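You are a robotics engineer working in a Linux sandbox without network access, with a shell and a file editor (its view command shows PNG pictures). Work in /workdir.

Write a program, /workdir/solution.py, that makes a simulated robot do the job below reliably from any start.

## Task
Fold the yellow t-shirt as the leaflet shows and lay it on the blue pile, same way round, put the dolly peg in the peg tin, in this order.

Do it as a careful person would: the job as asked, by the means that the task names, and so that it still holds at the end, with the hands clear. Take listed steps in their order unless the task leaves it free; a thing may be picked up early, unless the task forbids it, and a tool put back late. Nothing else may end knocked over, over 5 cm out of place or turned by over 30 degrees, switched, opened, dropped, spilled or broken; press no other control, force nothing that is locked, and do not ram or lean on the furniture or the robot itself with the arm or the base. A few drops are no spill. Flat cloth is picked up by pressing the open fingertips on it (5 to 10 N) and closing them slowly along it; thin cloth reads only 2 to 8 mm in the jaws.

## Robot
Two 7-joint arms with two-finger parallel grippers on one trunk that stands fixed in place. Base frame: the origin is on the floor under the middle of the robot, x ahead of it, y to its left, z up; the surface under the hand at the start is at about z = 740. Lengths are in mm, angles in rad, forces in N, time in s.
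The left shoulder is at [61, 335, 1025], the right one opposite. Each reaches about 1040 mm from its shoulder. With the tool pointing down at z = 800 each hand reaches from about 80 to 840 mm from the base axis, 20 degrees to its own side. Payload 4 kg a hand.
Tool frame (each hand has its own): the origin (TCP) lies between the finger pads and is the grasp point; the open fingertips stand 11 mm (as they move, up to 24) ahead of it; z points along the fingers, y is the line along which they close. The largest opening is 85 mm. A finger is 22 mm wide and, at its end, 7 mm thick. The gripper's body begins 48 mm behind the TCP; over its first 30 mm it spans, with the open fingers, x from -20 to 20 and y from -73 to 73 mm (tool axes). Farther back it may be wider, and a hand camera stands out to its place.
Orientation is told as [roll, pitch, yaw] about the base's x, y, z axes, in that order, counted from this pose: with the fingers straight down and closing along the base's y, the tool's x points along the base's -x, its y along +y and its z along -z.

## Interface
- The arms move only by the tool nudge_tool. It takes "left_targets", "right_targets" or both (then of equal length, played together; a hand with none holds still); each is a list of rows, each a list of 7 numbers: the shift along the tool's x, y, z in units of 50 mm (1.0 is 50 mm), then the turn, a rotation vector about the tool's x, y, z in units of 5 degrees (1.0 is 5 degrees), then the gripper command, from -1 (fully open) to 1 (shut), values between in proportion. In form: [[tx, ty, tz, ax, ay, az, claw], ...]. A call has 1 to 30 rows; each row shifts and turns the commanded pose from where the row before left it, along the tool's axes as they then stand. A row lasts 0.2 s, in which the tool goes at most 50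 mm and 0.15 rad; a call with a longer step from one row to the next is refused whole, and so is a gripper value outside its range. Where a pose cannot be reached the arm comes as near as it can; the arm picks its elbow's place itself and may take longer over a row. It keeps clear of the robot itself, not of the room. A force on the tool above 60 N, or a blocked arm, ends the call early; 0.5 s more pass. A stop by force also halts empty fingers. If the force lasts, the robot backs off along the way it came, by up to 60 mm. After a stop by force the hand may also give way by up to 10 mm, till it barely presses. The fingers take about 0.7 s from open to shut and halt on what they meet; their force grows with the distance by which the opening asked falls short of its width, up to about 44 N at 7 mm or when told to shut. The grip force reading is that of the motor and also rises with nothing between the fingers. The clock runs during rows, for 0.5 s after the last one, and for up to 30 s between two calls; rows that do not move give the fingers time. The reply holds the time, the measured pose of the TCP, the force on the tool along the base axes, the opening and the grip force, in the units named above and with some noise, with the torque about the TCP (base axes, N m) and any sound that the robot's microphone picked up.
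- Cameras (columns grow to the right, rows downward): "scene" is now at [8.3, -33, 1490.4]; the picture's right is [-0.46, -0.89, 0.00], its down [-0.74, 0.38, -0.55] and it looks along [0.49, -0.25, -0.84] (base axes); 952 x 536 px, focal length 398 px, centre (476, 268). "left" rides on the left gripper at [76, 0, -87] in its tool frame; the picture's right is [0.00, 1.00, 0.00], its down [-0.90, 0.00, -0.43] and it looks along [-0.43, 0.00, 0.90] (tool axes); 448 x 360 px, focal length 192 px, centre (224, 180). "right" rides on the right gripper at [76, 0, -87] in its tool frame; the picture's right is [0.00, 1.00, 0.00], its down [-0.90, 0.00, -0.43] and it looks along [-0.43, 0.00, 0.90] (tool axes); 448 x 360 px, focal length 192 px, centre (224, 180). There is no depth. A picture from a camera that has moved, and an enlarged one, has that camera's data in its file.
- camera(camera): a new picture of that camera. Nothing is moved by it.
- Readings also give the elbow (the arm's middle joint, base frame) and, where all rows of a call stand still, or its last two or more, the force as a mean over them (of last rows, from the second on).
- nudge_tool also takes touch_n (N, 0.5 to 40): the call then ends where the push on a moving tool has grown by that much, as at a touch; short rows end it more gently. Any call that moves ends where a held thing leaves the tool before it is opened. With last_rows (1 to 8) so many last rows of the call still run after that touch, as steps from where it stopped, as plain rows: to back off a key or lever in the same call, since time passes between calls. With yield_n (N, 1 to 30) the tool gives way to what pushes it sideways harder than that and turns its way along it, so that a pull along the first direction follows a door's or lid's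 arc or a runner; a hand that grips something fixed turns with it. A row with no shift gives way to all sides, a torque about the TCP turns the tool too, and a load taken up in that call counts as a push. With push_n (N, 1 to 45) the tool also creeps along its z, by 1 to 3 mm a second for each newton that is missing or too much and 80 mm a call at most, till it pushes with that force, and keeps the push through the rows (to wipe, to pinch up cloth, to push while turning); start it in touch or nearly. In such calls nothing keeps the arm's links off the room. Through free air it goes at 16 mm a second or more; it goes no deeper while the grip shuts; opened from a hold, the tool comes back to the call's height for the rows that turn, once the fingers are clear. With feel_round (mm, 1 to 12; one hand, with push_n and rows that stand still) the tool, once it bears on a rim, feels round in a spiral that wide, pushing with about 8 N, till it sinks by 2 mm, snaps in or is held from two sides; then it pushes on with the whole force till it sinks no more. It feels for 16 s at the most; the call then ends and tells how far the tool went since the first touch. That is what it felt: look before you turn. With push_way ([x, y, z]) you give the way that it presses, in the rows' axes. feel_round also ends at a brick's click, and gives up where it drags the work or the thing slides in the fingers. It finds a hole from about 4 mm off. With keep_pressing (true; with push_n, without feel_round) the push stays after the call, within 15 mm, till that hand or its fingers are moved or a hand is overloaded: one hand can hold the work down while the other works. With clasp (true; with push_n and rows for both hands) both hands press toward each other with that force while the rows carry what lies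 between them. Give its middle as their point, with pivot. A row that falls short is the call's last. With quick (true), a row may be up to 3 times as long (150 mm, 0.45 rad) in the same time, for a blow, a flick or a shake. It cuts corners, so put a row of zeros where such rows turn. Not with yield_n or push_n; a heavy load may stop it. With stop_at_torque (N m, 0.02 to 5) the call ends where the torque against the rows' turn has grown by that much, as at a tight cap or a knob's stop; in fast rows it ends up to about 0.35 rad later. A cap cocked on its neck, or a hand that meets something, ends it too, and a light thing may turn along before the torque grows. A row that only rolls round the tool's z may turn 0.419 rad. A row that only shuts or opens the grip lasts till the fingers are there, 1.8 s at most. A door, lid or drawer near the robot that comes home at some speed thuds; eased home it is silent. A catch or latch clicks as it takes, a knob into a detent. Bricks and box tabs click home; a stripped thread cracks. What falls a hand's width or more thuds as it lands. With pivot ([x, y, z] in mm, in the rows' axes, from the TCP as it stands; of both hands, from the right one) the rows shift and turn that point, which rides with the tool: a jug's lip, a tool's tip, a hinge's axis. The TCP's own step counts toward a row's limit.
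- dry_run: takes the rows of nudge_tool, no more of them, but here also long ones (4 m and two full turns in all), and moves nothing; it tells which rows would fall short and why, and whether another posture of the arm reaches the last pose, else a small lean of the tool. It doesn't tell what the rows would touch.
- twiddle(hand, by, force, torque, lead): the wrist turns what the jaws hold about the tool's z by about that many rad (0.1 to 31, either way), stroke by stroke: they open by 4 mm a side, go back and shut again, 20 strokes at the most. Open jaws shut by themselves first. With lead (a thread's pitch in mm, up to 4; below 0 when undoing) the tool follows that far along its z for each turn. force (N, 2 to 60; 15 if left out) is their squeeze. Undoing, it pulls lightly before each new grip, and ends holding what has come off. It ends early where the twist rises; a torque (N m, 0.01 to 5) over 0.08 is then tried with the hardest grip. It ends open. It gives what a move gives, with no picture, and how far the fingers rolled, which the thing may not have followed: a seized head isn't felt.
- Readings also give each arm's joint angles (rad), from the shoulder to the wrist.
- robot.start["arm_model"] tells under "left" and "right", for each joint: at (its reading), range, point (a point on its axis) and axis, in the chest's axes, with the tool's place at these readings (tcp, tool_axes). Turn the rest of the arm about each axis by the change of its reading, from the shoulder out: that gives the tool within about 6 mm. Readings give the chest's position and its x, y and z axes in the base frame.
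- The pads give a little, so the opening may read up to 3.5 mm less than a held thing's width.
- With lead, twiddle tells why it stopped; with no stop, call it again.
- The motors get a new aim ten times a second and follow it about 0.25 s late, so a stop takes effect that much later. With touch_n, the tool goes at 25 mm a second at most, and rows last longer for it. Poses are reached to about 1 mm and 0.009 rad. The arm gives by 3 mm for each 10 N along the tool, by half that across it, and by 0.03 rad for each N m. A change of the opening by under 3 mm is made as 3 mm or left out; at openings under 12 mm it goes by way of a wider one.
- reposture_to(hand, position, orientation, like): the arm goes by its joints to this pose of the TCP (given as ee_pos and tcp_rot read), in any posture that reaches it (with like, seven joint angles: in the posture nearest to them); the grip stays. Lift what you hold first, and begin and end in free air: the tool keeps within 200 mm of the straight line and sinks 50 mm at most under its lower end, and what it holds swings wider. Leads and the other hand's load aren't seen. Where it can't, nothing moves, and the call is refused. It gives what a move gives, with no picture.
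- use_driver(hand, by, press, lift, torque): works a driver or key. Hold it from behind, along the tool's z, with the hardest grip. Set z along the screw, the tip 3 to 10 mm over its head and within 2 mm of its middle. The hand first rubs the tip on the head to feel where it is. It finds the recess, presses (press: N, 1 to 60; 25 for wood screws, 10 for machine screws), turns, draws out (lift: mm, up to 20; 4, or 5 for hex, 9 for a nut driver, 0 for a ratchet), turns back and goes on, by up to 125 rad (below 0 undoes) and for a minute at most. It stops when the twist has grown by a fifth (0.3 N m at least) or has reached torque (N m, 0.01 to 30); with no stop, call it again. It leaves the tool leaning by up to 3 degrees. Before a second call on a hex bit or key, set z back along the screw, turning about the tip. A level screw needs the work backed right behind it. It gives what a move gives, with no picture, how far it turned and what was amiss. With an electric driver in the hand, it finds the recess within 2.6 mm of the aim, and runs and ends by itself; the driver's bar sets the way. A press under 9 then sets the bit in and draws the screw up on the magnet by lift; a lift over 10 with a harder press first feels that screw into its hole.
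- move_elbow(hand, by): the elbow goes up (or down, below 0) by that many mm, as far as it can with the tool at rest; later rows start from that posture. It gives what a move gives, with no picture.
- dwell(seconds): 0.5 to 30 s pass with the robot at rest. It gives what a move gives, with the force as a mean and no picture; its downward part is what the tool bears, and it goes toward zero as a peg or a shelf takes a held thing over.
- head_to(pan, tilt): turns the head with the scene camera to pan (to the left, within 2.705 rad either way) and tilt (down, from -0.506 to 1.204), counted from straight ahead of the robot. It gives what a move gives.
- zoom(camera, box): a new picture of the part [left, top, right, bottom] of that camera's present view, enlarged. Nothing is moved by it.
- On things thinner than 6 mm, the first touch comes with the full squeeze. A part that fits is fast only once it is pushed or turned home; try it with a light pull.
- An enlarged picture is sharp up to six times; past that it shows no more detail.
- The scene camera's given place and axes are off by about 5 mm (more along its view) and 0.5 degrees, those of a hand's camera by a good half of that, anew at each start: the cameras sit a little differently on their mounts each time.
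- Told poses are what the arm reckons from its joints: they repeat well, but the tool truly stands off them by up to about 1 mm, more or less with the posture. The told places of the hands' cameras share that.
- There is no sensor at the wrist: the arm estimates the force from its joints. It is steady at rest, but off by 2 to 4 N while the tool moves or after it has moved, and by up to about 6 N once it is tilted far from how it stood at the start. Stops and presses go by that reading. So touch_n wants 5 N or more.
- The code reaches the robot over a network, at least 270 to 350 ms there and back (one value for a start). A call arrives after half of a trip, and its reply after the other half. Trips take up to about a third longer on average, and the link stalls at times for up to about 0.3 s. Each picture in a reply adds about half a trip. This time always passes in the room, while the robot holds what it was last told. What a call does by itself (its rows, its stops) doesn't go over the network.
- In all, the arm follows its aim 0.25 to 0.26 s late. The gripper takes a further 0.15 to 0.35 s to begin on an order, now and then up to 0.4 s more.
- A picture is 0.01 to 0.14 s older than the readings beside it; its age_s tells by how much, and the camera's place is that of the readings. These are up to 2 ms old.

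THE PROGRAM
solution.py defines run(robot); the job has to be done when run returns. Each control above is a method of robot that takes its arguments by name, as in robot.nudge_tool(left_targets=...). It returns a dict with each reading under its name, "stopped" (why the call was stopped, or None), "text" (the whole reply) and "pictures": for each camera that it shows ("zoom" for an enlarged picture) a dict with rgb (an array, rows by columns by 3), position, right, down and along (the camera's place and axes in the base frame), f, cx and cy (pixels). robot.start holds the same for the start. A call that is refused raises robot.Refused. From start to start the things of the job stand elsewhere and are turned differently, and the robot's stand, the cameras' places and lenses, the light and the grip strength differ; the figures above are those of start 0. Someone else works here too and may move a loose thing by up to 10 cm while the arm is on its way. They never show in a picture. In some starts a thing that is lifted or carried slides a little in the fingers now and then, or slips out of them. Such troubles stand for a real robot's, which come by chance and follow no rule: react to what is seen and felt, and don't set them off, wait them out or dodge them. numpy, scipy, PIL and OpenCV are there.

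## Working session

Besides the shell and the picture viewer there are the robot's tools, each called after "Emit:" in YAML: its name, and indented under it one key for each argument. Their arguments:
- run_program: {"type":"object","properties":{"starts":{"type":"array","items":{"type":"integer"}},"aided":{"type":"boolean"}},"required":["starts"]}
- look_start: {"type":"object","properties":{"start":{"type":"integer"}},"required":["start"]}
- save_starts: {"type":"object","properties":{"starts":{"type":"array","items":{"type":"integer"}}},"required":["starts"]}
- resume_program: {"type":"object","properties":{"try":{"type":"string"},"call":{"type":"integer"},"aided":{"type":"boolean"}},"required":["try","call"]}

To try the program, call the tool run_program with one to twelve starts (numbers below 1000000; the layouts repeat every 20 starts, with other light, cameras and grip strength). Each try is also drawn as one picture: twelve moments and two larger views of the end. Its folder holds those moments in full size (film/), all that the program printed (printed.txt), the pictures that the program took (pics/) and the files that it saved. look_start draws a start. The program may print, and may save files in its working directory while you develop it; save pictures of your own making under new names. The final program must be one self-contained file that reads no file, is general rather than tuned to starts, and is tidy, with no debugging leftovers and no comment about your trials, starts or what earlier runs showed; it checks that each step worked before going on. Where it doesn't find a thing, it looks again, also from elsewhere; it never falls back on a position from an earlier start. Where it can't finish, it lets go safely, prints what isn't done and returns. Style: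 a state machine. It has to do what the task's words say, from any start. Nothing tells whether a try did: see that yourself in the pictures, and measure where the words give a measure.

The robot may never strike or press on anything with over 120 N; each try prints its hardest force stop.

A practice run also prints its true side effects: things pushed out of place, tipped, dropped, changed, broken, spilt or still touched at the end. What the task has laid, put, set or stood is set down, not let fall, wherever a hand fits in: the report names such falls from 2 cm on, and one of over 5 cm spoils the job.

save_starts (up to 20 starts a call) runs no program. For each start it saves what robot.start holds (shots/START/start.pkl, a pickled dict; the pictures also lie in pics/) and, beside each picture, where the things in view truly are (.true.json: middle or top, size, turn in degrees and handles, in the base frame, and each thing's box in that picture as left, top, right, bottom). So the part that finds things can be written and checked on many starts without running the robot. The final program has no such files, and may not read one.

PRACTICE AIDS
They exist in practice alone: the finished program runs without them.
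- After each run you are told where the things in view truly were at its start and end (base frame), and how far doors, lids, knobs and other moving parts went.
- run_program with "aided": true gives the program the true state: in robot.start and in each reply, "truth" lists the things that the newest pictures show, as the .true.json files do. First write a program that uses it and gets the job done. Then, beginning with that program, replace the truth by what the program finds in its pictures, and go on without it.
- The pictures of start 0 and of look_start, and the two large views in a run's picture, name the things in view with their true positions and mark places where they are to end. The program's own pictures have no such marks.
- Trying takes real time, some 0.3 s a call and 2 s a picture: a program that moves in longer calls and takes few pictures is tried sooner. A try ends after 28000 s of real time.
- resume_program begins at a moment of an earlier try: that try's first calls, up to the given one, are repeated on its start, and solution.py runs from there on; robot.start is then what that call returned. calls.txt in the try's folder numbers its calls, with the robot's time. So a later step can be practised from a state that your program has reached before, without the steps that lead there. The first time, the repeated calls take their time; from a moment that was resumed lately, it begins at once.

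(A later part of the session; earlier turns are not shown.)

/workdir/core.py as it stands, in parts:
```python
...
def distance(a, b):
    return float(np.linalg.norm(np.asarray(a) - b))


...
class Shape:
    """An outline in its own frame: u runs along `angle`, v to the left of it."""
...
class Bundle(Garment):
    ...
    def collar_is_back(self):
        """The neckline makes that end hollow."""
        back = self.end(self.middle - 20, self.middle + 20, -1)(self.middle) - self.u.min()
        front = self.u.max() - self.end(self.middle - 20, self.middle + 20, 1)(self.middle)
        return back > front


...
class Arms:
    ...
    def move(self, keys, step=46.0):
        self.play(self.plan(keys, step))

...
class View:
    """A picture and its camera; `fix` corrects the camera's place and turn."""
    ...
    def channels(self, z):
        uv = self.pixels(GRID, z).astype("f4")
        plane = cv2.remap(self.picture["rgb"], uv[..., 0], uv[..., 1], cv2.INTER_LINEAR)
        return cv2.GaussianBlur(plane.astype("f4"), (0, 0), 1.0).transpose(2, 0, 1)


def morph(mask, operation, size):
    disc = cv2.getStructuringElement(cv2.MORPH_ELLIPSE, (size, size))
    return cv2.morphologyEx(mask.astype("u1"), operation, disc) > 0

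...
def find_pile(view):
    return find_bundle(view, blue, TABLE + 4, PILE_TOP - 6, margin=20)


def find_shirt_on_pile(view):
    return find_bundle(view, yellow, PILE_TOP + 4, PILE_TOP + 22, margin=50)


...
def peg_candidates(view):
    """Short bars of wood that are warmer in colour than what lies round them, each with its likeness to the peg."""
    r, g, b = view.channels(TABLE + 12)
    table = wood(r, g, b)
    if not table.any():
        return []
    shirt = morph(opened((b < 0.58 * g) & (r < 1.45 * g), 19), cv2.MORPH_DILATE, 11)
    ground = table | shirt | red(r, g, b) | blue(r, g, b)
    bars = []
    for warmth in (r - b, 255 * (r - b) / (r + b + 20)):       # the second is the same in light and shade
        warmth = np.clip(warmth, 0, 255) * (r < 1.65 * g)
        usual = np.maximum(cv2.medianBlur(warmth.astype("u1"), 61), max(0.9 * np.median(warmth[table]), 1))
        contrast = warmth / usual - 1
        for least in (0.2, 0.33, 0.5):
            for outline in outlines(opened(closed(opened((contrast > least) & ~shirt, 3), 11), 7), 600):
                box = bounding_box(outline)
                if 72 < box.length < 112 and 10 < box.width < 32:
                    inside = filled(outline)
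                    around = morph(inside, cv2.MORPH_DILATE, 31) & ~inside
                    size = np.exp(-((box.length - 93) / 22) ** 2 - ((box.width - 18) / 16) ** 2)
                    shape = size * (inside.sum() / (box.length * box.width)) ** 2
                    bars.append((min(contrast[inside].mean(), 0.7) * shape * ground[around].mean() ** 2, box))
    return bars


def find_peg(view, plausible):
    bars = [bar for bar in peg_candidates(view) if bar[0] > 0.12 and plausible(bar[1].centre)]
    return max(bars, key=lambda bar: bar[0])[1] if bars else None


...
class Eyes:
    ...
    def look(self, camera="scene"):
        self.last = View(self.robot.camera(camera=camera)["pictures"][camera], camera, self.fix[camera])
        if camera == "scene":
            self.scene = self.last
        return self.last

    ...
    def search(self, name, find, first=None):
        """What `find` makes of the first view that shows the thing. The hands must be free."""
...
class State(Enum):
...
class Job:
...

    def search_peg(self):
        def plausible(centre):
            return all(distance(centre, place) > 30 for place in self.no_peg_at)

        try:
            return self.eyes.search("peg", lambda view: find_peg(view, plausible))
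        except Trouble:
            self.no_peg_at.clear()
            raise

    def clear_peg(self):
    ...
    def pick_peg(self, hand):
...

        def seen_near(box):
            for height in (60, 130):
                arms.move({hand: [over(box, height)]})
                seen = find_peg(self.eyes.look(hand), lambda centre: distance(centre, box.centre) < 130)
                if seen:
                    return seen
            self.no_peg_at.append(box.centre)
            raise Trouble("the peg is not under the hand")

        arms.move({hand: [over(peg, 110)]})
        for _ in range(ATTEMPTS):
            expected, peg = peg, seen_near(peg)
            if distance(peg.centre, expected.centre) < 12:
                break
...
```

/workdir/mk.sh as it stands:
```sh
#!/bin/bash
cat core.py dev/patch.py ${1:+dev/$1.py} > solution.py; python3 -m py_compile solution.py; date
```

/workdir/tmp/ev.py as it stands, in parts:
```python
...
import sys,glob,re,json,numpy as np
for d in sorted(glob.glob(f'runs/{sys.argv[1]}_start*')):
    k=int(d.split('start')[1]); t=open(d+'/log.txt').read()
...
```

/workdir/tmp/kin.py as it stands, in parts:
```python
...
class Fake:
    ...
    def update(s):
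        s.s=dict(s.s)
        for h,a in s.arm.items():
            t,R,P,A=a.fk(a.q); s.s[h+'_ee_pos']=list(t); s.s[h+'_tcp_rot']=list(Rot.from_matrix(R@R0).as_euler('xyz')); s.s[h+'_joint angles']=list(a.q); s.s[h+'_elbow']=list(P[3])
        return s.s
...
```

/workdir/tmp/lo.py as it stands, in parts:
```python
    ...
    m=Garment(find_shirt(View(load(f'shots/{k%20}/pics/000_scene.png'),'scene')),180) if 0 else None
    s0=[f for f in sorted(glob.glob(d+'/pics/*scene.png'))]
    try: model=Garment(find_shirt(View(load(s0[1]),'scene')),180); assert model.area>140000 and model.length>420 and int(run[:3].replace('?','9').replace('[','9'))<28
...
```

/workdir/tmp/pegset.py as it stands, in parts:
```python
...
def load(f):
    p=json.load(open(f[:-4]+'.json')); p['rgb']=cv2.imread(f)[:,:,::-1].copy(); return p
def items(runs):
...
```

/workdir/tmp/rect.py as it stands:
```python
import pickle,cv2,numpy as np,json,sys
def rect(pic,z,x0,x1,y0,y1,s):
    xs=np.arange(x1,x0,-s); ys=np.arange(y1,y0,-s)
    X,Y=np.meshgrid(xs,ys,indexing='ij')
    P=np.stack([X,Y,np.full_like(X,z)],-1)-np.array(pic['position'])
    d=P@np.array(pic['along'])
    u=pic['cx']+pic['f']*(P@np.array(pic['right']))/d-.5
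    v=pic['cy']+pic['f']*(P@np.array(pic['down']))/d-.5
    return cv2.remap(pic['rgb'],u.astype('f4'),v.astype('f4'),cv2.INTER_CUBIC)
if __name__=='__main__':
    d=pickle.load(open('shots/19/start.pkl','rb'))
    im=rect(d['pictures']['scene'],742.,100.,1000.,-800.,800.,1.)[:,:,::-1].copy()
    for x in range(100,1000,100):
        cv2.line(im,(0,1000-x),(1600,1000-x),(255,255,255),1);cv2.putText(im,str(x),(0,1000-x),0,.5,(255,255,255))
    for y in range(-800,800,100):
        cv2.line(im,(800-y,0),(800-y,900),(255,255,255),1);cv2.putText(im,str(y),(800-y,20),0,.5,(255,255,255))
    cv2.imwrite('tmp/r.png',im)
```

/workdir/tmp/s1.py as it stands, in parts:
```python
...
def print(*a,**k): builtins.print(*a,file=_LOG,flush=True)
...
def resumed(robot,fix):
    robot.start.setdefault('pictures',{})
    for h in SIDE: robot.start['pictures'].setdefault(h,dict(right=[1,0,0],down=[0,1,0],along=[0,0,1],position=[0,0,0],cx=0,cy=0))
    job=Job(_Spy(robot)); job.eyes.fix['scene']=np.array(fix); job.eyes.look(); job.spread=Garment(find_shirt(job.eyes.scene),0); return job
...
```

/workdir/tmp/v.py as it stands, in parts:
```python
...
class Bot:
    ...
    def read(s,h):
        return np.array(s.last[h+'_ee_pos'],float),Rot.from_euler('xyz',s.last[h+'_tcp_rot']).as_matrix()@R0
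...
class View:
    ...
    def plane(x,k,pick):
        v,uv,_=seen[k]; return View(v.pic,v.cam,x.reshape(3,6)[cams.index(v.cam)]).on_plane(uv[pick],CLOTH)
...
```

```bash
cd /workdir && cat > tmp/gain.py <<'E'
import sys; sys.path.insert(0,'/workdir/tmp')
from pegset import *
def over(a):
    f,P=a
    if 'scene' in f: return False
    p=json.load(open(f[:-4]+'.json')); c=np.array(p['position'])
    return c[2]<1010 and np.linalg.norm(P[:,:2]-c[:2],axis=1).min()<95
def one(a):
    f,P=a; out=[]
    p0=load(f); c=np.array(p0['position']); pg=P[np.argmin(np.linalg.norm(P[:,:2]-c[:2],axis=1)),:2]
    for gain in(1,1.3,1.5,1.7,1.9,2.2):
        p=dict(p0); p['rgb']=np.clip(p0['rgb']*gain,0,255).astype('u1')
        C=[c for c in peg_candidates(View(p,'x')) if distance(c[1].centre,pg)<130]
        t=max([c[0] for c in C if distance(c[1].centre,pg)<15],default=0); w=max([c[0] for c in C if distance(c[1].centre,pg)>=15],default=0)
        out.append((gain,np.mean(p['rgb'][...,0]>250),t,w))
    return f,out
if __name__=='__main__':
    I=[a for a in items(sys.argv[1:]) if over(a)]; print(len(I))
    with Pool(os.cpu_count()) as p: R=p.map(one,I,2)
    R=[r for r in R if r[1][0][2]>0.12 or '246' in r[0]]
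    A=np.array([o for f,out in R for o in out]); pickle.dump(R,open('tmp/gain.pkl','wb'))
    for lo,hi in((0,.02),(.02,.05),(.05,.1),(.1,.15),(.15,.2),(.2,.25),(.25,.3),(.3,.4),(.4,.5),(.5,1)):
        B=A[(A[:,1]>=lo)&(A[:,1]<hi)]
        print(lo,hi,len(B),'found %.2f wrong %.2f'%(np.mean((B[:,2]>.12)&(B[:,2]>B[:,3])),np.mean((B[:,3]>.12)&(B[:,3]>B[:,2]))))
E
nproc; time python3 tmp/gain.py 059 055 054 025 026
```

```text
2
116
0 0.02 319 found 1.00 wrong 0.00
0.02 0.05 44 found 0.95 wrong 0.00
0.05 0.1 23 found 1.00 wrong 0.00
0.1 0.15 28 found 0.93 wrong 0.00
0.15 0.2 17 found 0.76 wrong 0.00
0.2 0.25 18 found 0.94 wrong 0.00
0.25 0.3 27 found 0.81 wrong 0.00
0.3 0.4 19 found 0.63 wrong 0.00
0.4 0.5 36 found 0.42 wrong 0.14
0.5 1 123 found 0.04 wrong 0.37
real	1m37.337s
user	3m1.699s
sys	0m8.750s
```

```bash
cd /workdir && python3 - <<'E'
s=open('core.py').read()
def rep(a,b):
    global s
    assert s.count(a)==1,a
    s=s.replace(a,b)
rep('''        return cv2.GaussianBlur(plane.astype("f4"), (0, 0), 1.0).transpose(2, 0, 1)
''','''        return cv2.GaussianBlur(plane.astype("f4"), (0, 0), 1.0).transpose(2, 0, 1)

    def glare(self):
        """The share of the picture that is too bright for shades of wood to be told apart."""
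        return np.mean(self.picture["rgb"][..., 0] > 250)
''')
rep('''    if not table.any():
        return []
''','''    if not table.any() or view.glare() > 0.33:
        return []
''')
rep('''    def search_peg(self):
        def plausible(centre):
            return all(distance(centre, place) > 30 for place in self.no_peg_at)

        try:
            return self.eyes.search("peg", lambda view: find_peg(view, plausible))
        except Trouble:
            self.no_peg_at.clear()
            raise
''','''    def doubted(self, place):
        return any(distance(place, other) < 30 for other in self.no_peg_at)

    def search_peg(self):
        """A place that a closer look has put in doubt counts only where no other is seen."""
        try:
            return self.eyes.search("peg", lambda view: find_peg(view, lambda place: not self.doubted(place)))
        except Trouble:
            peg = find_peg(self.eyes.look(), self.doubted)
            if peg is None:
                raise
            return peg
''')
rep('''        def seen_near(box):
            for height in (60, 130):
                arms.move({hand: [over(box, height)]})
                seen = find_peg(self.eyes.look(hand), lambda centre: distance(centre, box.centre) < 130)
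                if seen:
                    return seen
            self.no_peg_at.append(box.centre)
''','''        def seen_near(box):
            def near(place):
                return distance(place, box.centre) < 130

            for height in (60, 130):
                arms.move({hand: [over(box, height)]})
                seen = find_peg(self.eyes.look(hand), near)
                if seen:
                    return seen
            if self.eyes.last.glare() > 0.1 or self.doubted(box.centre):
                return find_peg(self.eyes.look(), near) or box      # the head's camera has to do
            self.no_peg_at.append(box.centre)
''')
open('core.py','w').write(s)
E
grep -n " 30[0-9]\.\| 29[5-9]\.\| 32[5-9]\." runs/059_start246/calls.txt | head -20; python3 -c "
import pickle;print({k:v.round(2).tolist() for k,v in pickle.load(open('runs/059_start246/fix.pkl','rb')).items()})"; cat dev/s1.py | head -20
```

```text
106:106 295.4 s nudge_tool
107:107 299.2 s nudge_tool
108:108 300.4 s reposture_to
109:109 302.4 s reposture_to
110:110 302.8 s camera
111:111 303.5 s camera
112:112 304.4 s camera
113:113 305.2 s camera
114:114 307.6 s nudge_tool
115:115 308.9 s nudge_tool
116:116 309.3 s camera
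124:124 325.4 s nudge_tool
125:125 329.3 s reposture_to
126:126 329.7 s camera
{'scene': [4.88, -7.82, -3.35, -0.36, -0.13, 0.3], 'left': [-0.97, 3.23, -7.03, -0.03, -0.31, -0.09], 'right': [0.17, 2.44, -5.95, 0.25, 0.13, 0.02]}
def run(robot):
    globals().update(VAR); job=resumed(robot,FIX); b=find_shirt_on_pile(job.eyes.scene); scan(job,b.centre)
```

```bash
cd /workdir && cat > dev/g1.py <<'E'
def run(robot):
    job=resumed(robot,[4.88,-7.82,-3.35,-0.36,-0.13,0.3]); job.eyes.fix.update(left=np.array([-0.97,3.23,-7.03,-0.03,-0.31,-0.09]),right=np.array([0.17,2.44,-5.95,0.25,0.13,0.02]))
    job.pile=find_shirt_on_pile(job.eyes.scene); job.survey=lambda: State.LOOK_FOR_PEG; job.run(); print('END')
E
./mk.sh g1
```

```text
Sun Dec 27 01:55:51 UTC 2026
```

Emit:
resume_program:
  try: "059_start246"
  call: 125
  aided: true

```text
start 246: the program ran to its end; ended at 364 s after 22 calls; force stops 0; side effects: none; picture: runs/060_start246/film.png
truly, at the start (base frame, mm): yellow t-shirt middle [469.0, 37.0, 742.0], its own corners (two of the hem, then the upper outer ends) [[238.0, 204.0, 742.0], [237.0, -129.0, 742.0], [583.0, -216.0, 743.0], [585.0, 289.0, 743.0]], the middle of its top edge [672.0, 36.0, 742.0], 100% lying open; dolly peg middle [292.0, 329.0, 748.0], turned -128.0 degrees; peg tin top [565.0, -350.0, 744.0], turned -90.0 degrees; folded blue t-shirt middle [339.0, -274.0, 771.0], turned -93.0 degrees; folded blue t-shirt middle [337.0, -273.0, 750.0], turned -95.0 degrees; peg tin middle [565.0, -350.0, 757.0], turned -90.0 degrees
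truly, at the end (base frame, mm): yellow t-shirt middle [316.0, -271.0, 793.0], its own corners (two of the hem, then the upper outer ends) [[418.0, -227.0, 786.0], [396.0, -300.0, 791.0], [376.0, -253.0, 793.0], [339.0, -325.0, 796.0]], the middle of its top edge [427.0, -268.0, 783.0], 28% lying open; dolly peg middle [562.0, -352.0, 752.0], turned -90.0 degrees; peg tin top [565.0, -350.0, 744.0], turned -90.0 degrees; folded blue t-shirt middle [339.0, -274.0, 771.0], turned -93.0 degrees; peg tin middle [565.0, -350.0, 757.0], turned -90.0 degrees; folded blue t-shirt middle [337.0, -273.0, 750.0], turned -95.0 degrees
```

```bash
cd /workdir && grep -n "STATE\|Could\|SEARCH\|END\|Not done" runs/060_start246/log.txt; cp core.py old/core_060.py; ./mk.sh; timeout 550 python3 tmp/mime.py 2>&1 | tail -22 | cut -c1-160
```

```text
3:STATE LOOK_FOR_PEG t=329
8:STATE PEG_TO_TIN t=329
53:STATE LOOK_FOR_PEG t=362
58:END
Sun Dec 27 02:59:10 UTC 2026
 0 t320 CgLgLgLgPgPn [(76, carry<swing_and_lay<spread_out), (76, move_roughly<release<_rel)] j6 -0.9/-0.9 jmax 2.87 [pitch 20,10 roll 40/15]
 1 t290 LgLgLgPgPn [(71, carry<fold_hem), (71, fold_hem)] j6 -0.8/-0.8 jmax 2.83 [pitch 15,10 roll 35/15]
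 2 t321 CgLgLgLgPgPn [(71, carry<fold_hem), (71, fold_hem)] j6 -0.7/-0.7 jmax 2.75 [pitch 15,0 roll 30/20]
 3 t293 LgLgLgPgPn [(84, carry<fold_side<fold_left), (84, carry<fold_side<fold_right)] j6 -1.0/-0.9 jmax 2.74 [pitch 40,10 roll 45/15]
 4 t320 CgLgLgLgPgPn [(71, carry<fold_hem), (71, fold_hem)] j6 -0.7/-0.7 jmax 2.63 [pitch 20,10 roll 40/25]
 5 t320 CgLgLgLgPgPn [(75, carry<swing_and_lay<spread_out), (75, move_roughly<release<_rel)] j6 -0.9/-0.9 jmax 2.68 [pitch 40,10 roll 35/15]
 6 t320 CgLgLgLgPgPn [(67, carry<fold_side<fold_left), (71, carry<fold_hem)] j6 -0.5/-0.5 jmax 2.74 [pitch 15,-10 roll 20/25]
 7 t290 LgLgLgPgPn [(93, carry<fold_hem), (93, carry<lay_on_pile)] j6 -0.9/-0.8 jmax 2.70 [pitch 15,10 roll 25/30]
 8 t289 LgLgLgPgPn [(71, carry<fold_hem), (71, fold_hem)] j6 -0.7/-0.7 jmax 2.65 [pitch 15,10 roll 25/25]
 9 t320 CgLgLgLgPgPn [(71, carry<fold_hem), (71, fold_hem)] j6 -0.8/-0.8 jmax 2.61 [pitch 30,10 roll 30/15]
10 t290 LgLgLgPgPn [(91, carry<fold_side<fold_left), (93, carry<lay_on_pile)] j6 -0.9/-0.9 jmax 2.77 [pitch 15,10 roll 30/15]
11 t319 CgLgLgLgPgPn [(90, carry<swing_and_lay<spread_out), (90, move_roughly<release<_rel)] j6 -0.9/-0.9 jmax 2.71 [pitch 15,10 roll 35/15]
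12 t289 LgLgLgPgPn [(63, carry<lay_on_pile), (63, move_roughly<release<_rel)] j6 -0.7/-0.6 jmax 2.73 [pitch 15,10 roll 20/30]
13 t319 CgLgLgLgPgPn [(71, carry<fold_hem), (71, fold_hem)] j6 -0.5/-0.5 jmax 2.67 [pitch 15,10 roll 20/20]
14 t323 CgLgLgLgPgPn [(84, carry<swing_and_lay<spread_out), (84, move_roughly<release<_rel)] j6 -0.9/-0.9 jmax 2.71 [pitch 50,10 roll 50/15]
15 t290 LgLgLgPgPn [(39, move_roughly<release<_rel), (45, carry<lay_on_pile)] j6 -0.6/-0.6 jmax 2.77 [pitch 15,10 roll 20/15]
16 t290 LgLgLgPgPn [(71, carry<fold_hem), (71, fold_hem)] j6 -0.8/-0.7 jmax 2.59 [pitch 30,10 roll 40/15]
17 t289 LgLgLgPgPn [(71, carry<fold_hem), (71, fold_hem)] j6 -0.7/-0.6 jmax 2.70 [pitch 15,10 roll 30/25]
18 t289 LgLgLgPgPn [(70, move_roughly<release<_rel), (71, carry<fold_hem)] j6 -0.8/-0.8 jmax 2.66 [pitch 15,10 roll 25/20]
19 t290 LgLgLgPgPn [(71, carry<fold_hem), (71, fold_hem)] j6 -0.8/-0.8 jmax 2.62 [pitch 15,10 roll 35/15]
```

```bash
cd /workdir && cp core.py solution.py && python3 -m py_compile solution.py && awk 'length>120' solution.py | wc -l && (python3 -m pyflakes solution.py 2>&1 | head); grep -n "truth\|open(\|pickle" solution.py; cmp core.py solution.py && echo same
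```

```text
0
python3.13: No module named pyflakes
same
```

Emit:
run_program:
  starts: [12000,12001,12002,12003,12004,12005,12006,12007,12008,12009,12010,12011]
  aided: false

```text
start 12000: the program ran to its end; ended at 353 s after 141 calls; force stops 0; side effects: none; picture: runs/061_start12000/film.png
truly, at the start (base frame, mm): yellow t-shirt middle [542.0, -52.0, 742.0], its own corners (two of the hem, then the upper outer ends) [[306.0, 108.0, 742.0], [315.0, -225.0, 742.0], [664.0, -301.0, 743.0], [650.0, 203.0, 743.0]], the middle of its top edge [745.0, -46.0, 742.0], 100% lying open; dolly peg middle [459.0, 180.0, 748.0], turned -19.0 degrees; peg tin top [665.0, -450.0, 744.0], turned -90.0 degrees; folded blue t-shirt middle [457.0, -426.0, 771.0], turned -83.0 degrees; folded blue t-shirt middle [457.0, -419.0, 750.0], turned -86.0 degrees; peg tin middle [665.0, -450.0, 757.0], turned -90.0 degrees
truly, at the end (base frame, mm): yellow t-shirt middle [441.0, -425.0, 793.0], its own corners (two of the hem, then the upper outer ends) [[536.0, -338.0, 787.0], [545.0, -459.0, 787.0], [443.0, -387.0, 793.0], [474.0, -458.0, 790.0]], the middle of its top edge [554.0, -422.0, 783.0], 28% lying open; dolly peg middle [664.0, -450.0, 752.0], turned -90.0 degrees; peg tin top [665.0, -450.0, 744.0], turned -90.0 degrees; folded blue t-shirt middle [457.0, -426.0, 771.0], turned -83.0 degrees; folded blue t-shirt middle [457.0, -419.0, 750.0], turned -86.0 degrees; peg tin middle [665.0, -450.0, 757.0], turned -90.0 degrees

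start 12001: the program ran to its end; ended at 317 s after 122 calls; force stops 0; side effects: none; picture: runs/061_start12001/film.png
truly, at the start (base frame, mm): yellow t-shirt middle [472.0, 58.0, 742.0], its own corners (two of the hem, then the upper outer ends) [[228.0, 205.0, 742.0], [255.0, -127.0, 742.0], [607.0, -184.0, 743.0], [565.0, 319.0, 743.0]], the middle of its top edge [674.0, 75.0, 742.0], 100% lying open; dolly peg middle [427.0, 313.0, 748.0], turned -19.0 degrees; peg tin top [565.0, -400.0, 744.0], turned -90.0 degrees; peg tin middle [565.0, -400.0, 757.0], turned -90.0 degrees; folded blue t-shirt middle [383.0, -426.0, 771.0], turned -89.0 degrees; folded blue t-shirt middle [382.0, -423.0, 750.0], turned -92.0 degrees; leaflet middle [805.0, -50.0, 873.0], turned -93.0 degrees
truly, at the end (base frame, mm): yellow t-shirt middle [366.0, -420.0, 793.0], its own corners (two of the hem, then the upper outer ends) [[452.0, -380.0, 786.0], [436.0, -455.0, 793.0], [392.0, -379.0, 796.0], [395.0, -441.0, 790.0]], the middle of its top edge [481.0, -430.0, 783.0], 28% lying open; dolly peg middle [562.0, -399.0, 752.0], turned -90.0 degrees; peg tin top [565.0, -400.0, 744.0], turned -90.0 degrees; folded blue t-shirt middle [383.0, -426.0, 771.0], turned -89.0 degrees; folded blue t-shirt middle [382.0, -423.0, 750.0], turned -92.0 degrees; peg tin middle [565.0, -400.0, 757.0], turned -90.0 degrees

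start 12002: the program ran to its end; ended at 362 s after 141 calls; force stops 0; side effects: none; picture: runs/061_start12002/film.png
truly, at the start (base frame, mm): yellow t-shirt middle [435.0, 1.0, 742.0], its own corners (two of the hem, then the upper outer ends) [[199.0, 161.0, 742.0], [209.0, -172.0, 742.0], [557.0, -248.0, 743.0], [542.0, 257.0, 743.0]], the middle of its top edge [638.0, 7.0, 742.0], 100% lying open; dolly peg middle [454.0, 287.0, 748.0], turned -177.0 degrees; peg tin top [565.0, -400.0, 744.0], turned -90.0 degrees; peg tin middle [565.0, -400.0, 757.0], turned -90.0 degrees; folded blue t-shirt middle [368.0, -361.0, 771.0], turned -99.0 degrees; folded blue t-shirt middle [366.0, -363.0, 750.0], turned -102.0 degrees; leaflet middle [810.0, -109.0, 873.0], turned -86.0 degrees
truly, at the end (base frame, mm): yellow t-shirt middle [348.0, -361.0, 793.0], its own corners (two of the hem, then the upper outer ends) [[435.0, -338.0, 788.0], [421.0, -424.0, 786.0], [391.0, -318.0, 795.0], [354.0, -403.0, 791.0]], the middle of its top edge [464.0, -386.0, 783.0], 28% lying open; dolly peg middle [563.0, -398.0, 752.0], turned 90.0 degrees; peg tin top [565.0, -400.0, 744.0], turned -90.0 degrees; folded blue t-shirt middle [368.0, -361.0, 771.0], turned -99.0 degrees; folded blue t-shirt middle [366.0, -363.0, 750.0], turned -102.0 degrees; peg tin middle [565.0, -400.0, 757.0], turned -90.0 degrees

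start 12003: the program ran to its end; ended at 394 s after 161 calls; force stops 0; side effects: none; picture: runs/061_start12003/film.png
truly, at the start (base frame, mm): yellow t-shirt middle [578.0, -29.0, 742.0], its own corners (two of the hem, then the upper outer ends) [[349.0, 140.0, 742.0], [345.0, -193.0, 742.0], [690.0, -283.0, 743.0], [696.0, 222.0, 743.0]], the middle of its top edge [781.0, -32.0, 742.0], 100% lying open; dolly peg middle [383.0, 363.0, 748.0], turned -163.0 degrees; peg tin top [665.0, -500.0, 744.0], turned -90.0 degrees; folded blue t-shirt middle [459.0, -515.0, 771.0], turned -86.0 degrees; folded blue t-shirt middle [460.0, -509.0, 750.0], turned -88.0 degrees; peg tin middle [665.0, -500.0, 757.0], turned -90.0 degrees
truly, at the end (base frame, mm): yellow t-shirt middle [445.0, -512.0, 794.0], its own corners (two of the hem, then the upper outer ends) [[521.0, -443.0, 785.0], [507.0, -553.0, 787.0], [467.0, -489.0, 796.0], [453.0, -506.0, 791.0]], the middle of its top edge [565.0, -513.0, 783.0], 29% lying open; dolly peg middle [663.0, -492.0, 752.0], turned 90.0 degrees; peg tin top [665.0, -500.0, 744.0], turned -90.0 degrees; folded blue t-shirt middle [459.0, -515.0, 771.0], turned -86.0 degrees; folded blue t-shirt middle [460.0, -509.0, 750.0], turned -88.0 degrees; peg tin middle [665.0, -500.0, 757.0], turned -90.0 degrees
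Could not bring the peg within reach of the right hand: the peg is not under the hand

start 12004: the program ran to its end; ended at 352 s after 141 calls; force stops 0; side effects: none; picture: runs/061_start12004/film.png
truly, at the start (base frame, mm): yellow t-shirt middle [452.0, -47.0, 742.0], its own corners (two of the hem, then the upper outer ends) [[222.0, 121.0, 742.0], [219.0, -212.0, 742.0], [564.0, -301.0, 743.0], [569.0, 204.0, 743.0]], the middle of its top edge [655.0, -49.0, 742.0], 100% lying open; dolly peg middle [300.0, 178.0, 748.0], turned -107.0 degrees; peg tin top [565.0, -450.0, 744.0], turned -90.0 degrees; peg tin middle [565.0, -450.0, 757.0], turned -90.0 degrees; folded blue t-shirt middle [360.0, -410.0, 771.0], turned -103.0 degrees; folded blue t-shirt middle [359.0, -408.0, 750.0], turned -106.0 degrees; leaflet middle [809.0, -106.0, 873.0], turned -96.0 degrees
truly, at the end (base frame, mm): yellow t-shirt middle [340.0, -404.0, 793.0], its own corners (two of the hem, then the upper outer ends) [[443.0, -391.0, 786.0], [418.0, -455.0, 787.0], [374.0, -367.0, 795.0], [342.0, -446.0, 790.0]], the middle of its top edge [455.0, -434.0, 783.0], 27% lying open; dolly peg middle [564.0, -451.0, 752.0], turned -90.0 degrees; peg tin top [565.0, -450.0, 744.0], turned -90.0 degrees; folded blue t-shirt middle [360.0, -410.0, 771.0], turned -103.0 degrees; folded blue t-shirt middle [359.0, -408.0, 750.0], turned -106.0 degrees; peg tin middle [565.0, -450.0, 757.0], turned -90.0 degrees

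start 12005: the program ran to its end; ended at 352 s after 141 calls; force stops 0; side effects: none; picture: runs/061_start12005/film.png
truly, at the start (base frame, mm): yellow t-shirt middle [533.0, -109.0, 742.0], its own corners (two of the hem, then the upper outer ends) [[300.0, 55.0, 742.0], [303.0, -278.0, 742.0], [650.0, -360.0, 743.0], [645.0, 144.0, 743.0]], the middle of its top edge [736.0, -107.0, 742.0], 100% lying open; dolly peg middle [392.0, 236.0, 748.0], turned -58.0 degrees; peg tin top [615.0, -500.0, 744.0], turned -90.0 degrees; folded blue t-shirt middle [406.0, -457.0, 771.0], turned -104.0 degrees; folded blue t-shirt middle [404.0, -455.0, 750.0], turned -107.0 degrees; peg tin middle [615.0, -500.0, 757.0], turned -90.0 degrees
truly, at the end (base frame, mm): yellow t-shirt middle [389.0, -452.0, 793.0], its own corners (two of the hem, then the upper outer ends) [[474.0, -437.0, 788.0], [450.0, -514.0, 789.0], [436.0, -423.0, 795.0], [392.0, -483.0, 792.0]], the middle of its top edge [503.0, -496.0, 783.0], 29% lying open; dolly peg middle [615.0, -499.0, 752.0], turned -90.0 degrees; peg tin top [615.0, -500.0, 744.0], turned -90.0 degrees; folded blue t-shirt middle [406.0, -457.0, 771.0], turned -104.0 degrees; folded blue t-shirt middle [404.0, -455.0, 750.0], turned -107.0 degrees; peg tin middle [615.0, -500.0, 757.0], turned -90.0 degrees

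start 12006: the program ran to its end; ended at 337 s after 141 calls; force stops 0; side effects: none; picture: runs/061_start12006/film.png
truly, at the start (base frame, mm): yellow t-shirt middle [469.0, 37.0, 742.0], its own corners (two of the hem, then the upper outer ends) [[238.0, 204.0, 742.0], [237.0, -129.0, 742.0], [583.0, -216.0, 743.0], [585.0, 289.0, 743.0]], the middle of its top edge [672.0, 36.0, 742.0], 100% lying open; dolly peg middle [292.0, 329.0, 748.0], turned -128.0 degrees; peg tin top [565.0, -350.0, 744.0], turned -90.0 degrees; folded blue t-shirt middle [339.0, -274.0, 771.0], turned -93.0 degrees; peg tin middle [565.0, -350.0, 757.0], turned -90.0 degrees; folded blue t-shirt middle [337.0, -273.0, 750.0], turned -95.0 degrees; leaflet middle [819.0, -48.0, 873.0], turned -90.0 degrees
truly, at the end (base frame, mm): yellow t-shirt middle [317.0, -275.0, 793.0], its own corners (two of the hem, then the upper outer ends) [[417.0, -245.0, 786.0], [403.0, -310.0, 789.0], [339.0, -225.0, 795.0], [348.0, -323.0, 792.0]], the middle of its top edge [429.0, -286.0, 783.0], 26% lying open; dolly peg middle [565.0, -350.0, 752.0], turned -90.0 degrees; peg tin top [565.0, -350.0, 744.0], turned -90.0 degrees; folded blue t-shirt middle [339.0, -274.0, 771.0], turned -93.0 degrees; peg tin middle [565.0, -350.0, 757.0], turned -90.0 degrees; folded blue t-shirt middle [337.0, -273.0, 750.0], turned -95.0 degrees

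start 12007: the program ran to its end; ended at 333 s after 122 calls; force stops 0; side effects: none; picture: runs/061_start12007/film.png
truly, at the start (base frame, mm): yellow t-shirt middle [530.0, 24.0, 742.0], its own corners (two of the hem, then the upper outer ends) [[307.0, 202.0, 742.0], [291.0, -131.0, 742.0], [633.0, -233.0, 743.0], [657.0, 271.0, 743.0]], the middle of its top edge [733.0, 15.0, 742.0], 100% lying open; dolly peg middle [452.0, 417.0, 748.0], turned 168.0 degrees; peg tin top [615.0, -400.0, 744.0], turned -90.0 degrees; folded blue t-shirt middle [388.0, -339.0, 771.0], turned -93.0 degrees; folded blue t-shirt middle [386.0, -339.0, 750.0], turned -96.0 degrees; peg tin middle [615.0, -400.0, 757.0], turned -90.0 degrees; leaflet middle [861.0, -151.0, 873.0], turned -86.0 degrees
truly, at the end (base frame, mm): yellow t-shirt middle [366.0, -338.0, 793.0], its own corners (two of the hem, then the upper outer ends) [[462.0, -302.0, 789.0], [423.0, -369.0, 796.0], [416.0, -300.0, 797.0], [406.0, -388.0, 791.0]], the middle of its top edge [479.0, -353.0, 783.0], 28% lying open; dolly peg middle [615.0, -401.0, 752.0], turned 90.0 degrees; peg tin top [615.0, -400.0, 744.0], turned -90.0 degrees; folded blue t-shirt middle [388.0, -339.0, 771.0], turned -93.0 degrees; folded blue t-shirt middle [386.0, -339.0, 750.0], turned -96.0 degrees; peg tin middle [615.0, -400.0, 757.0], turned -90.0 degrees

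start 12008: the program ran to its end; ended at 316 s after 122 calls; force stops 0; side effects: none; picture: runs/061_start12008/film.png
truly, at the start (base frame, mm): yellow t-shirt middle [439.0, 69.0, 742.0], its own corners (two of the hem, then the upper outer ends) [[212.0, 242.0, 742.0], [203.0, -91.0, 742.0], [547.0, -187.0, 743.0], [561.0, 318.0, 743.0]], the middle of its top edge [642.0, 63.0, 742.0], 100% lying open; dolly peg middle [435.0, 383.0, 748.0], turned -42.0 degrees; peg tin top [565.0, -350.0, 744.0], turned -90.0 degrees; peg tin middle [565.0, -350.0, 757.0], turned -90.0 degrees; folded blue t-shirt middle [378.0, -365.0, 771.0], turned -92.0 degrees; folded blue t-shirt middle [377.0, -363.0, 750.0], turned -94.0 degrees; leaflet middle [811.0, 17.0, 873.0], turned -89.0 degrees
truly, at the end (base frame, mm): yellow t-shirt middle [359.0, -366.0, 794.0], its own corners (two of the hem, then the upper outer ends) [[457.0, -339.0, 792.0], [432.0, -391.0, 788.0], [404.0, -322.0, 795.0], [383.0, -425.0, 793.0]], the middle of its top edge [466.0, -371.0, 783.0], 25% lying open; dolly peg middle [565.0, -349.0, 752.0], turned -90.0 degrees; peg tin top [565.0, -350.0, 744.0], turned -90.0 degrees; folded blue t-shirt middle [378.0, -364.0, 771.0], turned -92.0 degrees; folded blue t-shirt middle [377.0, -363.0, 750.0], turned -94.0 degrees; peg tin middle [565.0, -350.0, 757.0], turned -90.0 degrees

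start 12009: the program ran to its end; ended at 368 s after 144 calls; force stops 0; side effects: none; picture: runs/061_start12009/film.png
truly, at the start (base frame, mm): yellow t-shirt middle [483.0, 53.0, 742.0], its own corners (two of the hem, then the upper outer ends) [[255.0, 224.0, 742.0], [248.0, -109.0, 742.0], [592.0, -202.0, 743.0], [603.0, 302.0, 743.0]], the middle of its top edge [686.0, 48.0, 742.0], 100% lying open; dolly peg middle [285.0, 287.0, 748.0], turned -123.0 degrees; peg tin top [615.0, -400.0, 744.0], turned -90.0 degrees; folded blue t-shirt middle [402.0, -415.0, 771.0], turned -100.0 degrees; peg tin middle [615.0, -400.0, 757.0], turned -90.0 degrees; folded blue t-shirt middle [401.0, -417.0, 750.0], turned -102.0 degrees; leaflet middle [869.0, -146.0, 873.0], turned -86.0 degrees
truly, at the end (base frame, mm): yellow t-shirt middle [387.0, -412.0, 793.0], its own corners (two of the hem, then the upper outer ends) [[492.0, -387.0, 786.0], [471.0, -468.0, 786.0], [409.0, -375.0, 795.0], [402.0, -457.0, 791.0]], the middle of its top edge [499.0, -441.0, 783.0], 27% lying open; dolly peg middle [616.0, -399.0, 752.0], turned -90.0 degrees; peg tin top [615.0, -400.0, 744.0], turned -90.0 degrees; folded blue t-shirt middle [402.0, -415.0, 771.0], turned -100.0 degrees; folded blue t-shirt middle [401.0, -417.0, 750.0], turned -102.0 degrees; peg tin middle [615.0, -400.0, 757.0], turned -90.0 degrees

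start 12010: the program ran to its end; ended at 328 s after 122 calls; force stops 0; side effects: none; picture: runs/061_start12010/film.png
truly, at the start (base frame, mm): yellow t-shirt middle [544.0, 108.0, 742.0], its own corners (two of the hem, then the upper outer ends) [[321.0, 287.0, 742.0], [304.0, -46.0, 742.0], [646.0, -149.0, 743.0], [672.0, 355.0, 743.0]], the middle of its top edge [747.0, 98.0, 742.0], 100% lying open; dolly peg middle [463.0, 516.0, 748.0], turned 80.0 degrees; peg tin top [665.0, -350.0, 744.0], turned -90.0 degrees; folded blue t-shirt middle [437.0, -332.0, 771.0], turned -89.0 degrees; folded blue t-shirt middle [436.0, -329.0, 750.0], turned -92.0 degrees; peg tin middle [665.0, -350.0, 757.0], turned -90.0 degrees
truly, at the end (base frame, mm): yellow t-shirt middle [420.0, -325.0, 793.0], its own corners (two of the hem, then the upper outer ends) [[507.0, -287.0, 787.0], [498.0, -364.0, 792.0], [442.0, -294.0, 795.0], [453.0, -373.0, 791.0]], the middle of its top edge [538.0, -319.0, 783.0], 27% lying open; dolly peg middle [665.0, -349.0, 752.0], turned 90.0 degrees; peg tin top [665.0, -350.0, 744.0], turned -90.0 degrees; folded blue t-shirt middle [437.0, -332.0, 771.0], turned -89.0 degrees; folded blue t-shirt middle [436.0, -329.0, 750.0], turned -92.0 degrees; peg tin middle [665.0, -350.0, 757.0], turned -90.0 degrees

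start 12011: the program ran to its end; ended at 365 s after 142 calls; force stops 0; side effects: none; picture: runs/061_start12011/film.png
truly, at the start (base frame, mm): yellow t-shirt middle [555.0, -24.0, 742.0], its own corners (two of the hem, then the upper outer ends) [[299.0, 102.0, 742.0], [354.0, -226.0, 742.0], [709.0, -254.0, 743.0], [627.0, 243.0, 743.0]], the middle of its top edge [755.0, 9.0, 742.0], 100% lying open; dolly peg middle [468.0, 286.0, 748.0], turned -115.0 degrees; peg tin top [665.0, -450.0, 744.0], turned -90.0 degrees; folded blue t-shirt middle [473.0, -412.0, 771.0], turned -78.0 degrees; folded blue t-shirt middle [472.0, -403.0, 750.0], turned -81.0 degrees; peg tin middle [665.0, -450.0, 757.0], turned -90.0 degrees
truly, at the end (base frame, mm): yellow t-shirt middle [456.0, -414.0, 793.0], its own corners (two of the hem, then the upper outer ends) [[535.0, -350.0, 787.0], [552.0, -429.0, 789.0], [484.0, -358.0, 801.0], [502.0, -450.0, 791.0]], the middle of its top edge [571.0, -394.0, 783.0], 29% lying open; dolly peg middle [663.0, -446.0, 752.0], turned -90.0 degrees; peg tin top [665.0, -450.0, 744.0], turned -90.0 degrees; folded blue t-shirt middle [473.0, -412.0, 771.0], turned -78.0 degrees; folded blue t-shirt middle [472.0, -403.0, 750.0], turned -81.0 degrees; peg tin middle [665.0, -450.0, 757.0], turned -90.0 degrees
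```

```bash
cd /workdir; cmp core.py solution.py && echo same; for d in runs/061_*; do echo "$d: $(cat $d/printed.txt)"; done; ls runs/061_start12003 runs/061_start12003/film; ls runs/061_start12003/pics | grep png | tr '\n' ' '; cat tmp/top.py; python3 -c "
from PIL import Image
import glob
for f in sorted(glob.glob('runs/061_start12003/film/*.png'))+['runs/061_start12003/film.png']: print(f,Image.open(f).size)"
```

```text
same
runs/061_start12000: 
runs/061_start12001: 
runs/061_start12002: 
runs/061_start12003: Could not bring the peg within reach of the right hand: the peg is not under the hand
runs/061_start12004: 
runs/061_start12005: 
runs/061_start12006: 
runs/061_start12007: 
runs/061_start12008: 
runs/061_start12009: 
runs/061_start12010: 
runs/061_start12011: 
runs/061_start12003:
calls.txt
film
film.png
pics
printed.txt
solution.py

runs/061_start12003/film:
00_0s.png
01_28s.png
02_69s.png
03_108s.png
04_151s.png
05_205s.png
06_269s.png
07_295s.png
08_331s.png
09_362s.png
10_380s.png
11_394s.png
000_left.png 000_right.png 000_scene.png 005_scene.png 006_scene.png 007_scene.png 009_left.png 010_right.png 011_scene.png 025_zoom.png 026_zoom.png 029_scene.png 043_zoom.png 044_zoom.png 047_scene.png 061_zoom.png 062_zoom.png 065_scene.png 078_zoom.png 079_scene.png 080_zoom.png 082_scene.png 088_scene.png 114_scene.png 115_scene.png 116_scene.png 117_scene.png 120_left.png 122_left.png 128_scene.png 130_scene.png 133_scene.png 135_scene.png 137_scene.png 139_left.png 141_left.png 143_left.png 146_right.png 149_right.png 151_right.png 153_scene.png 154_scene.png 155_scene.png 158_left.png 160_left.png 161_scene.png 172_scene.png 173_scene.png 176_right.png 182_scene.png 188_scene.png 189_scene.png # usage: top.py run cols scale starts...   rectified zooms, one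 row per start
import sys,cv2,numpy as np,json,glob
sys.path.insert(0,'/workdir/tmp')
def load(f):
    p=json.load(open(f[:-4]+'.json')); p['rgb']=cv2.imread(f); return p
from rect import rect
if __name__=='__main__':
    run,cols,s=sys.argv[1],int(sys.argv[2]),float(sys.argv[3]); ims=[]
    sel=None
    args=sys.argv[4:]
    if args and args[0].startswith('i='): sel=[int(x) for x in args[0][2:].split(',')]; args=args[1:]
    ds=[f'runs/{run}_start{k}' for k in args] or sorted(glob.glob(f'runs/{run}_start*'))
    for d in ds:
        fs=sorted(glob.glob(d+'/pics/*zoom.png'))
        if sel: fs=[fs[i] for i in sel if -len(fs)<=i<len(fs)]
        for f in fs:
            p=load(f); full=rect(p,745.,100.,900.,-800.,500.,4.)
            hsv=cv2.cvtColor(full,cv2.COLOR_BGR2HSV); m=(hsv[...,0]>18)&(hsv[...,0]<35)&(hsv[...,1]>130)&(hsv[...,2]>110)
            m=cv2.morphologyEx(m.astype('u1'),cv2.MORPH_OPEN,np.ones((5,5)))
            i,j=np.nonzero(m)
            if len(i)==0: continue
            cx,cy=900-4*(i.min()+i.max())/2,500-4*(j.min()+j.max())/2
            hw=max(130,(j.max()-j.min())*2+20); hh=250 if i.max()-i.min()>80 else 150
            hw=270 if hw>200 else 190 if hw>135 else 135
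            im=rect(p,745.,cx-hh,cx+hh,cy-hw,cy+hw,s)
            cv2.putText(im,d[5:8]+' '+d.split('start')[1]+' '+f.split('/')[-1][:3],(3,14),0,.5,(255,255,255),1); ims.append(im)
    rows=[];cur=[]
    for im in ims:
        if sum(x.shape[1] for x in cur)+im.shape[1]>cols: rows.append(cur);cur=[]
        cur.append(im)
    rows.append(cur)
    rows=[np.hstack([np.pad(x,((0,max(y.shape[0] for y in r)-x.shape[0]+2),(0,2),(0,0))) for x in r]) for r in rows]
    W=max(r.shape[1] for r in rows)
    cv2.imwrite('tmp/a.png',np.vstack([np.pad(r,((0,0),(0,W-r.shape[1]),(0,0))) for r in rows]))
runs/061_start12003/film/00_0s.png (640, 400)
runs/061_start12003/film/01_28s.png (640, 400)
runs/061_start12003/film/02_69s.png (640, 400)
runs/061_start12003/film/03_108s.png (640, 400)
runs/061_start12003/film/04_151s.png (640, 400)
runs/061_start12003/film/05_205s.png (640, 400)
runs/061_start12003/film/06_269s.png (640, 400)
runs/061_start12003/film/07_295s.png (640, 400)
runs/061_start12003/film/08_331s.png (640, 400)
runs/061_start12003/film/09_362s.png (640, 400)
runs/061_start12003/film/10_380s.png (640, 400)
runs/061_start12003/film/11_394s.png (640, 400)
runs/061_start12003/film.png (1280, 1000)
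```

View /workdir/runs/061_start12003/film.png

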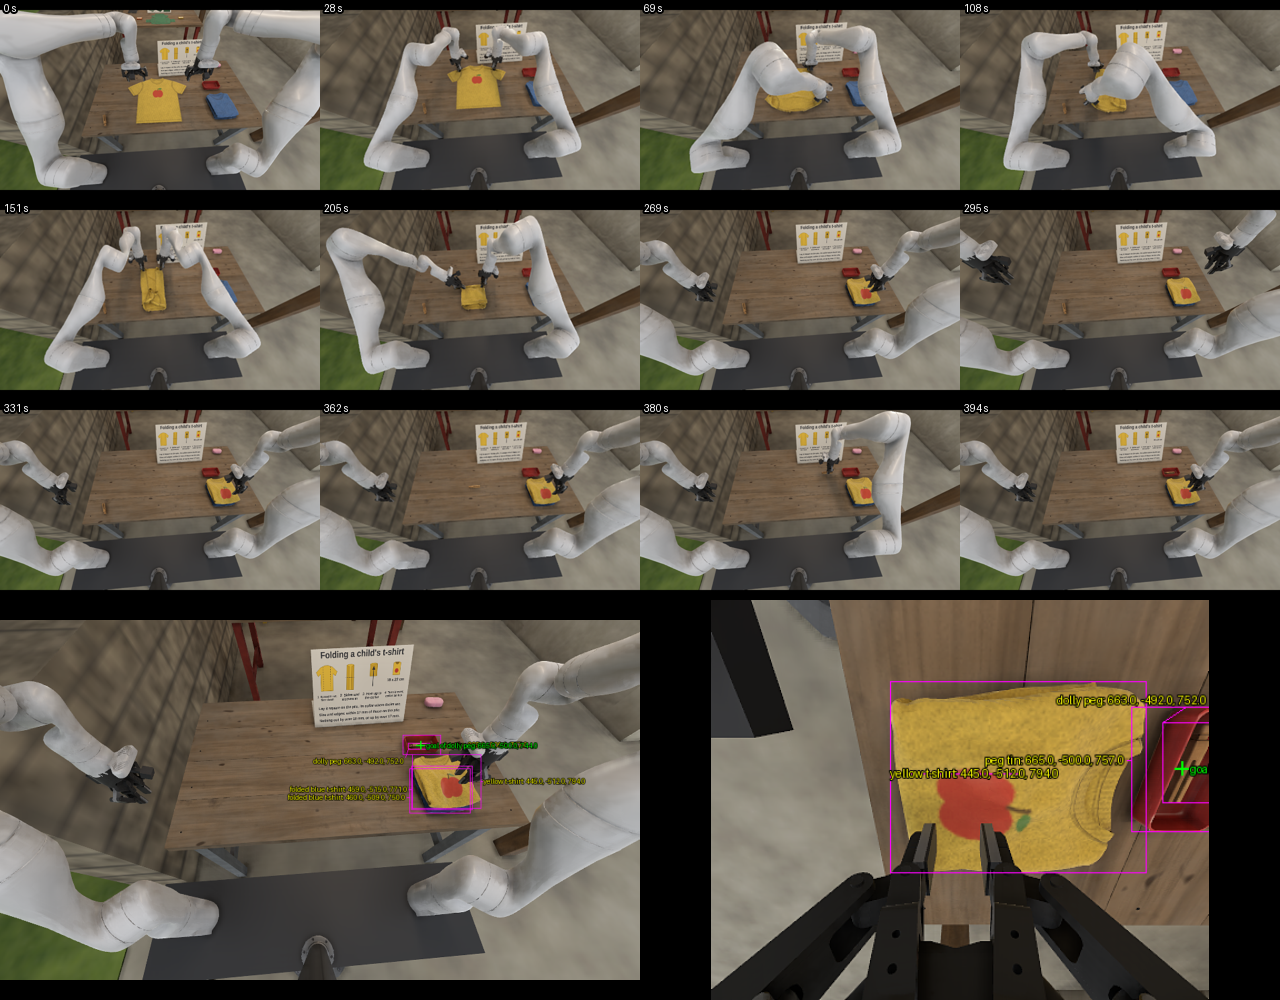

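```bash
cd /workdir && cat > tmp/fin.py <<'E'
# final state of unaided runs: pile before / shirt after, rectified in the pile's true frame, with edge gaps
import sys,glob,json,re,cv2,numpy as np
sys.path.insert(0,'/workdir')
from core import *
def load(f):
    p=json.load(open(f[:-4]+'.json')); p['rgb']=cv2.imread(f)[...,::-1].copy(); return p
tiles=[];ends=[]
for d in sorted(glob.glob(f'runs/{sys.argv[1]}_start*')):
    k=int(d.split('start')[1]); fs=sorted(glob.glob(d+'/pics/*scene.png'))
    pile=next(p for p in (find_pile(View(load(f),'scene')) for f in fs[1:]) if p)
    for f in fs[::-1]:
        v=View(load(f),'scene'); s=find_shirt_on_pile(v)
        if s: break
    laid=Shape(s.outline,pile.angle)
    g=lambda a,b,q:np.percentile(a,q)-np.percentile(b,q)
    print(k,f[-13:],'size %.0fx%.0f (pile %.0fx%.0f) turn %.1f | out: collar %.0f near %.0f sides %.0f %.0f | furthest out %.0f %.0f %.0f %.0f | collar back %s'%(2*s.half,s.length,2*pile.half,pile.length,s.angle-pile.angle,-g(laid.u,pile.u,3),g(laid.u,pile.u,97),-g(laid.v,pile.v,3),g(laid.v,pile.v,97),-g(laid.u,pile.u,0),g(laid.u,pile.u,100),-g(laid.v,pile.v,0),g(laid.v,pile.v,100),s.collar_is_back()))
    im=cv2.imread(d+'/film.png')[600:1000,710:1210].copy(); cv2.putText(im,str(k),(5,22),0,.7,(255,255,255),2); ends.append(im)
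while len(ends)%4: ends.append(0*ends[0])
cv2.imwrite('tmp/ends.png',np.vstack([np.hstack(ends[i:i+4]) for i in range(0,len(ends),4)]))
E
python3 tmp/fin.py 061
python3 - <<'E'
import sys,json,cv2,numpy as np
sys.path.insert(0,'/workdir')
from core import *
def load(f):
    p=json.load(open(f[:-4]+'.json')); p['rgb']=cv2.imread(f)[...,::-1].copy(); return p
ims=[]
for n in('120_left','122_left','139_left','158_left','160_left','176_right'):
    f=f'runs/061_start12003/pics/{n}.png'; v=View(load(f),'x'); ims.append(cv2.imread(f))
    print(n,round(v.glare(),2),[(round(float(s),2),b.centre.round().tolist(),round(b.length),round(b.width)) for s,b in peg_candidates(v)])
cv2.imwrite('tmp/a.png',np.vstack([np.hstack(ims[:3]),np.hstack(ims[3:])]))
E
```

```text
12000 169_scene.png size 184x212 (pile 171x216) turn 0.8 | out: collar -5 near 1 sides 25 7 | furthest out -3 1 28 8 | collar back True
12001 149_scene.png size 173x218 (pile 170x215) turn 2.1 | out: collar -3 near 4 sides 13 3 | furthest out -3 5 15 2 | collar back True
12002 170_scene.png size 184x229 (pile 180x226) turn 1.7 | out: collar -2 near 6 sides 4 7 | furthest out -2 6 4 7 | collar back True
12003 189_scene.png size 173x223 (pile 167x215) turn 6.6 | out: collar 5 near 1 sides 14 -0 | furthest out 2 2 14 0 | collar back True
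12004 171_scene.png size 170x215 (pile 174x215) turn 2.7 | out: collar -8 near 5 sides 5 -1 | furthest out -8 5 5 -1 | collar back True
12005 169_scene.png size 178x214 (pile 174x216) turn -1.2 | out: collar -3 near 1 sides 6 6 | furthest out -2 2 6 7 | collar back True
12006 170_scene.png size 173x212 (pile 172x215) turn 2.0 | out: collar -8 near 3 sides 5 6 | furthest out -8 4 5 6 | collar back True
12007 148_scene.png size 176x215 (pile 176x219) turn 3.1 | out: collar -13 near 6 sides 7 -0 | furthest out -11 6 6 -0 | collar back True
12008 150_scene.png size 162x211 (pile 175x220) turn 0.3 | out: collar -12 near 3 sides -8 -0 | furthest out -11 3 -8 0 | collar back True
12009 173_scene.png size 174x211 (pile 173x216) turn -1.3 | out: collar -4 near -0 sides -0 5 | furthest out -3 0 0 5 | collar back True
12010 149_scene.png size 172x217 (pile 176x221) turn 5.2 | out: collar -5 near 1 sides 13 -5 | furthest out -4 1 13 -3 | collar back True
12011 169_scene.png size 179x225 (pile 175x221) turn 4.0 | out: collar -1 near 4 sides 11 3 | furthest out -1 4 13 3 | collar back True
120_left 0.0 []
122_left 0.0 [(-0.01, [391.0, 368.0], 74, 18), (-0.01, [391.0, 368.0], 74, 17)]
139_left 0.0 []
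158_left 0.0 []
160_left 0.0 [(0.01, [391.0, 369.0], 75, 18), (0.0, [391.0, 368.0], 73, 17)]
176_right 0.0 [(0.62, [552.0, -8.0], 93, 17), (0.59, [552.0, -8.0], 91, 17), (0.64, [552.0, -8.0], 89, 15), (0.33, [552.0, -8.0], 93, 20)]
```

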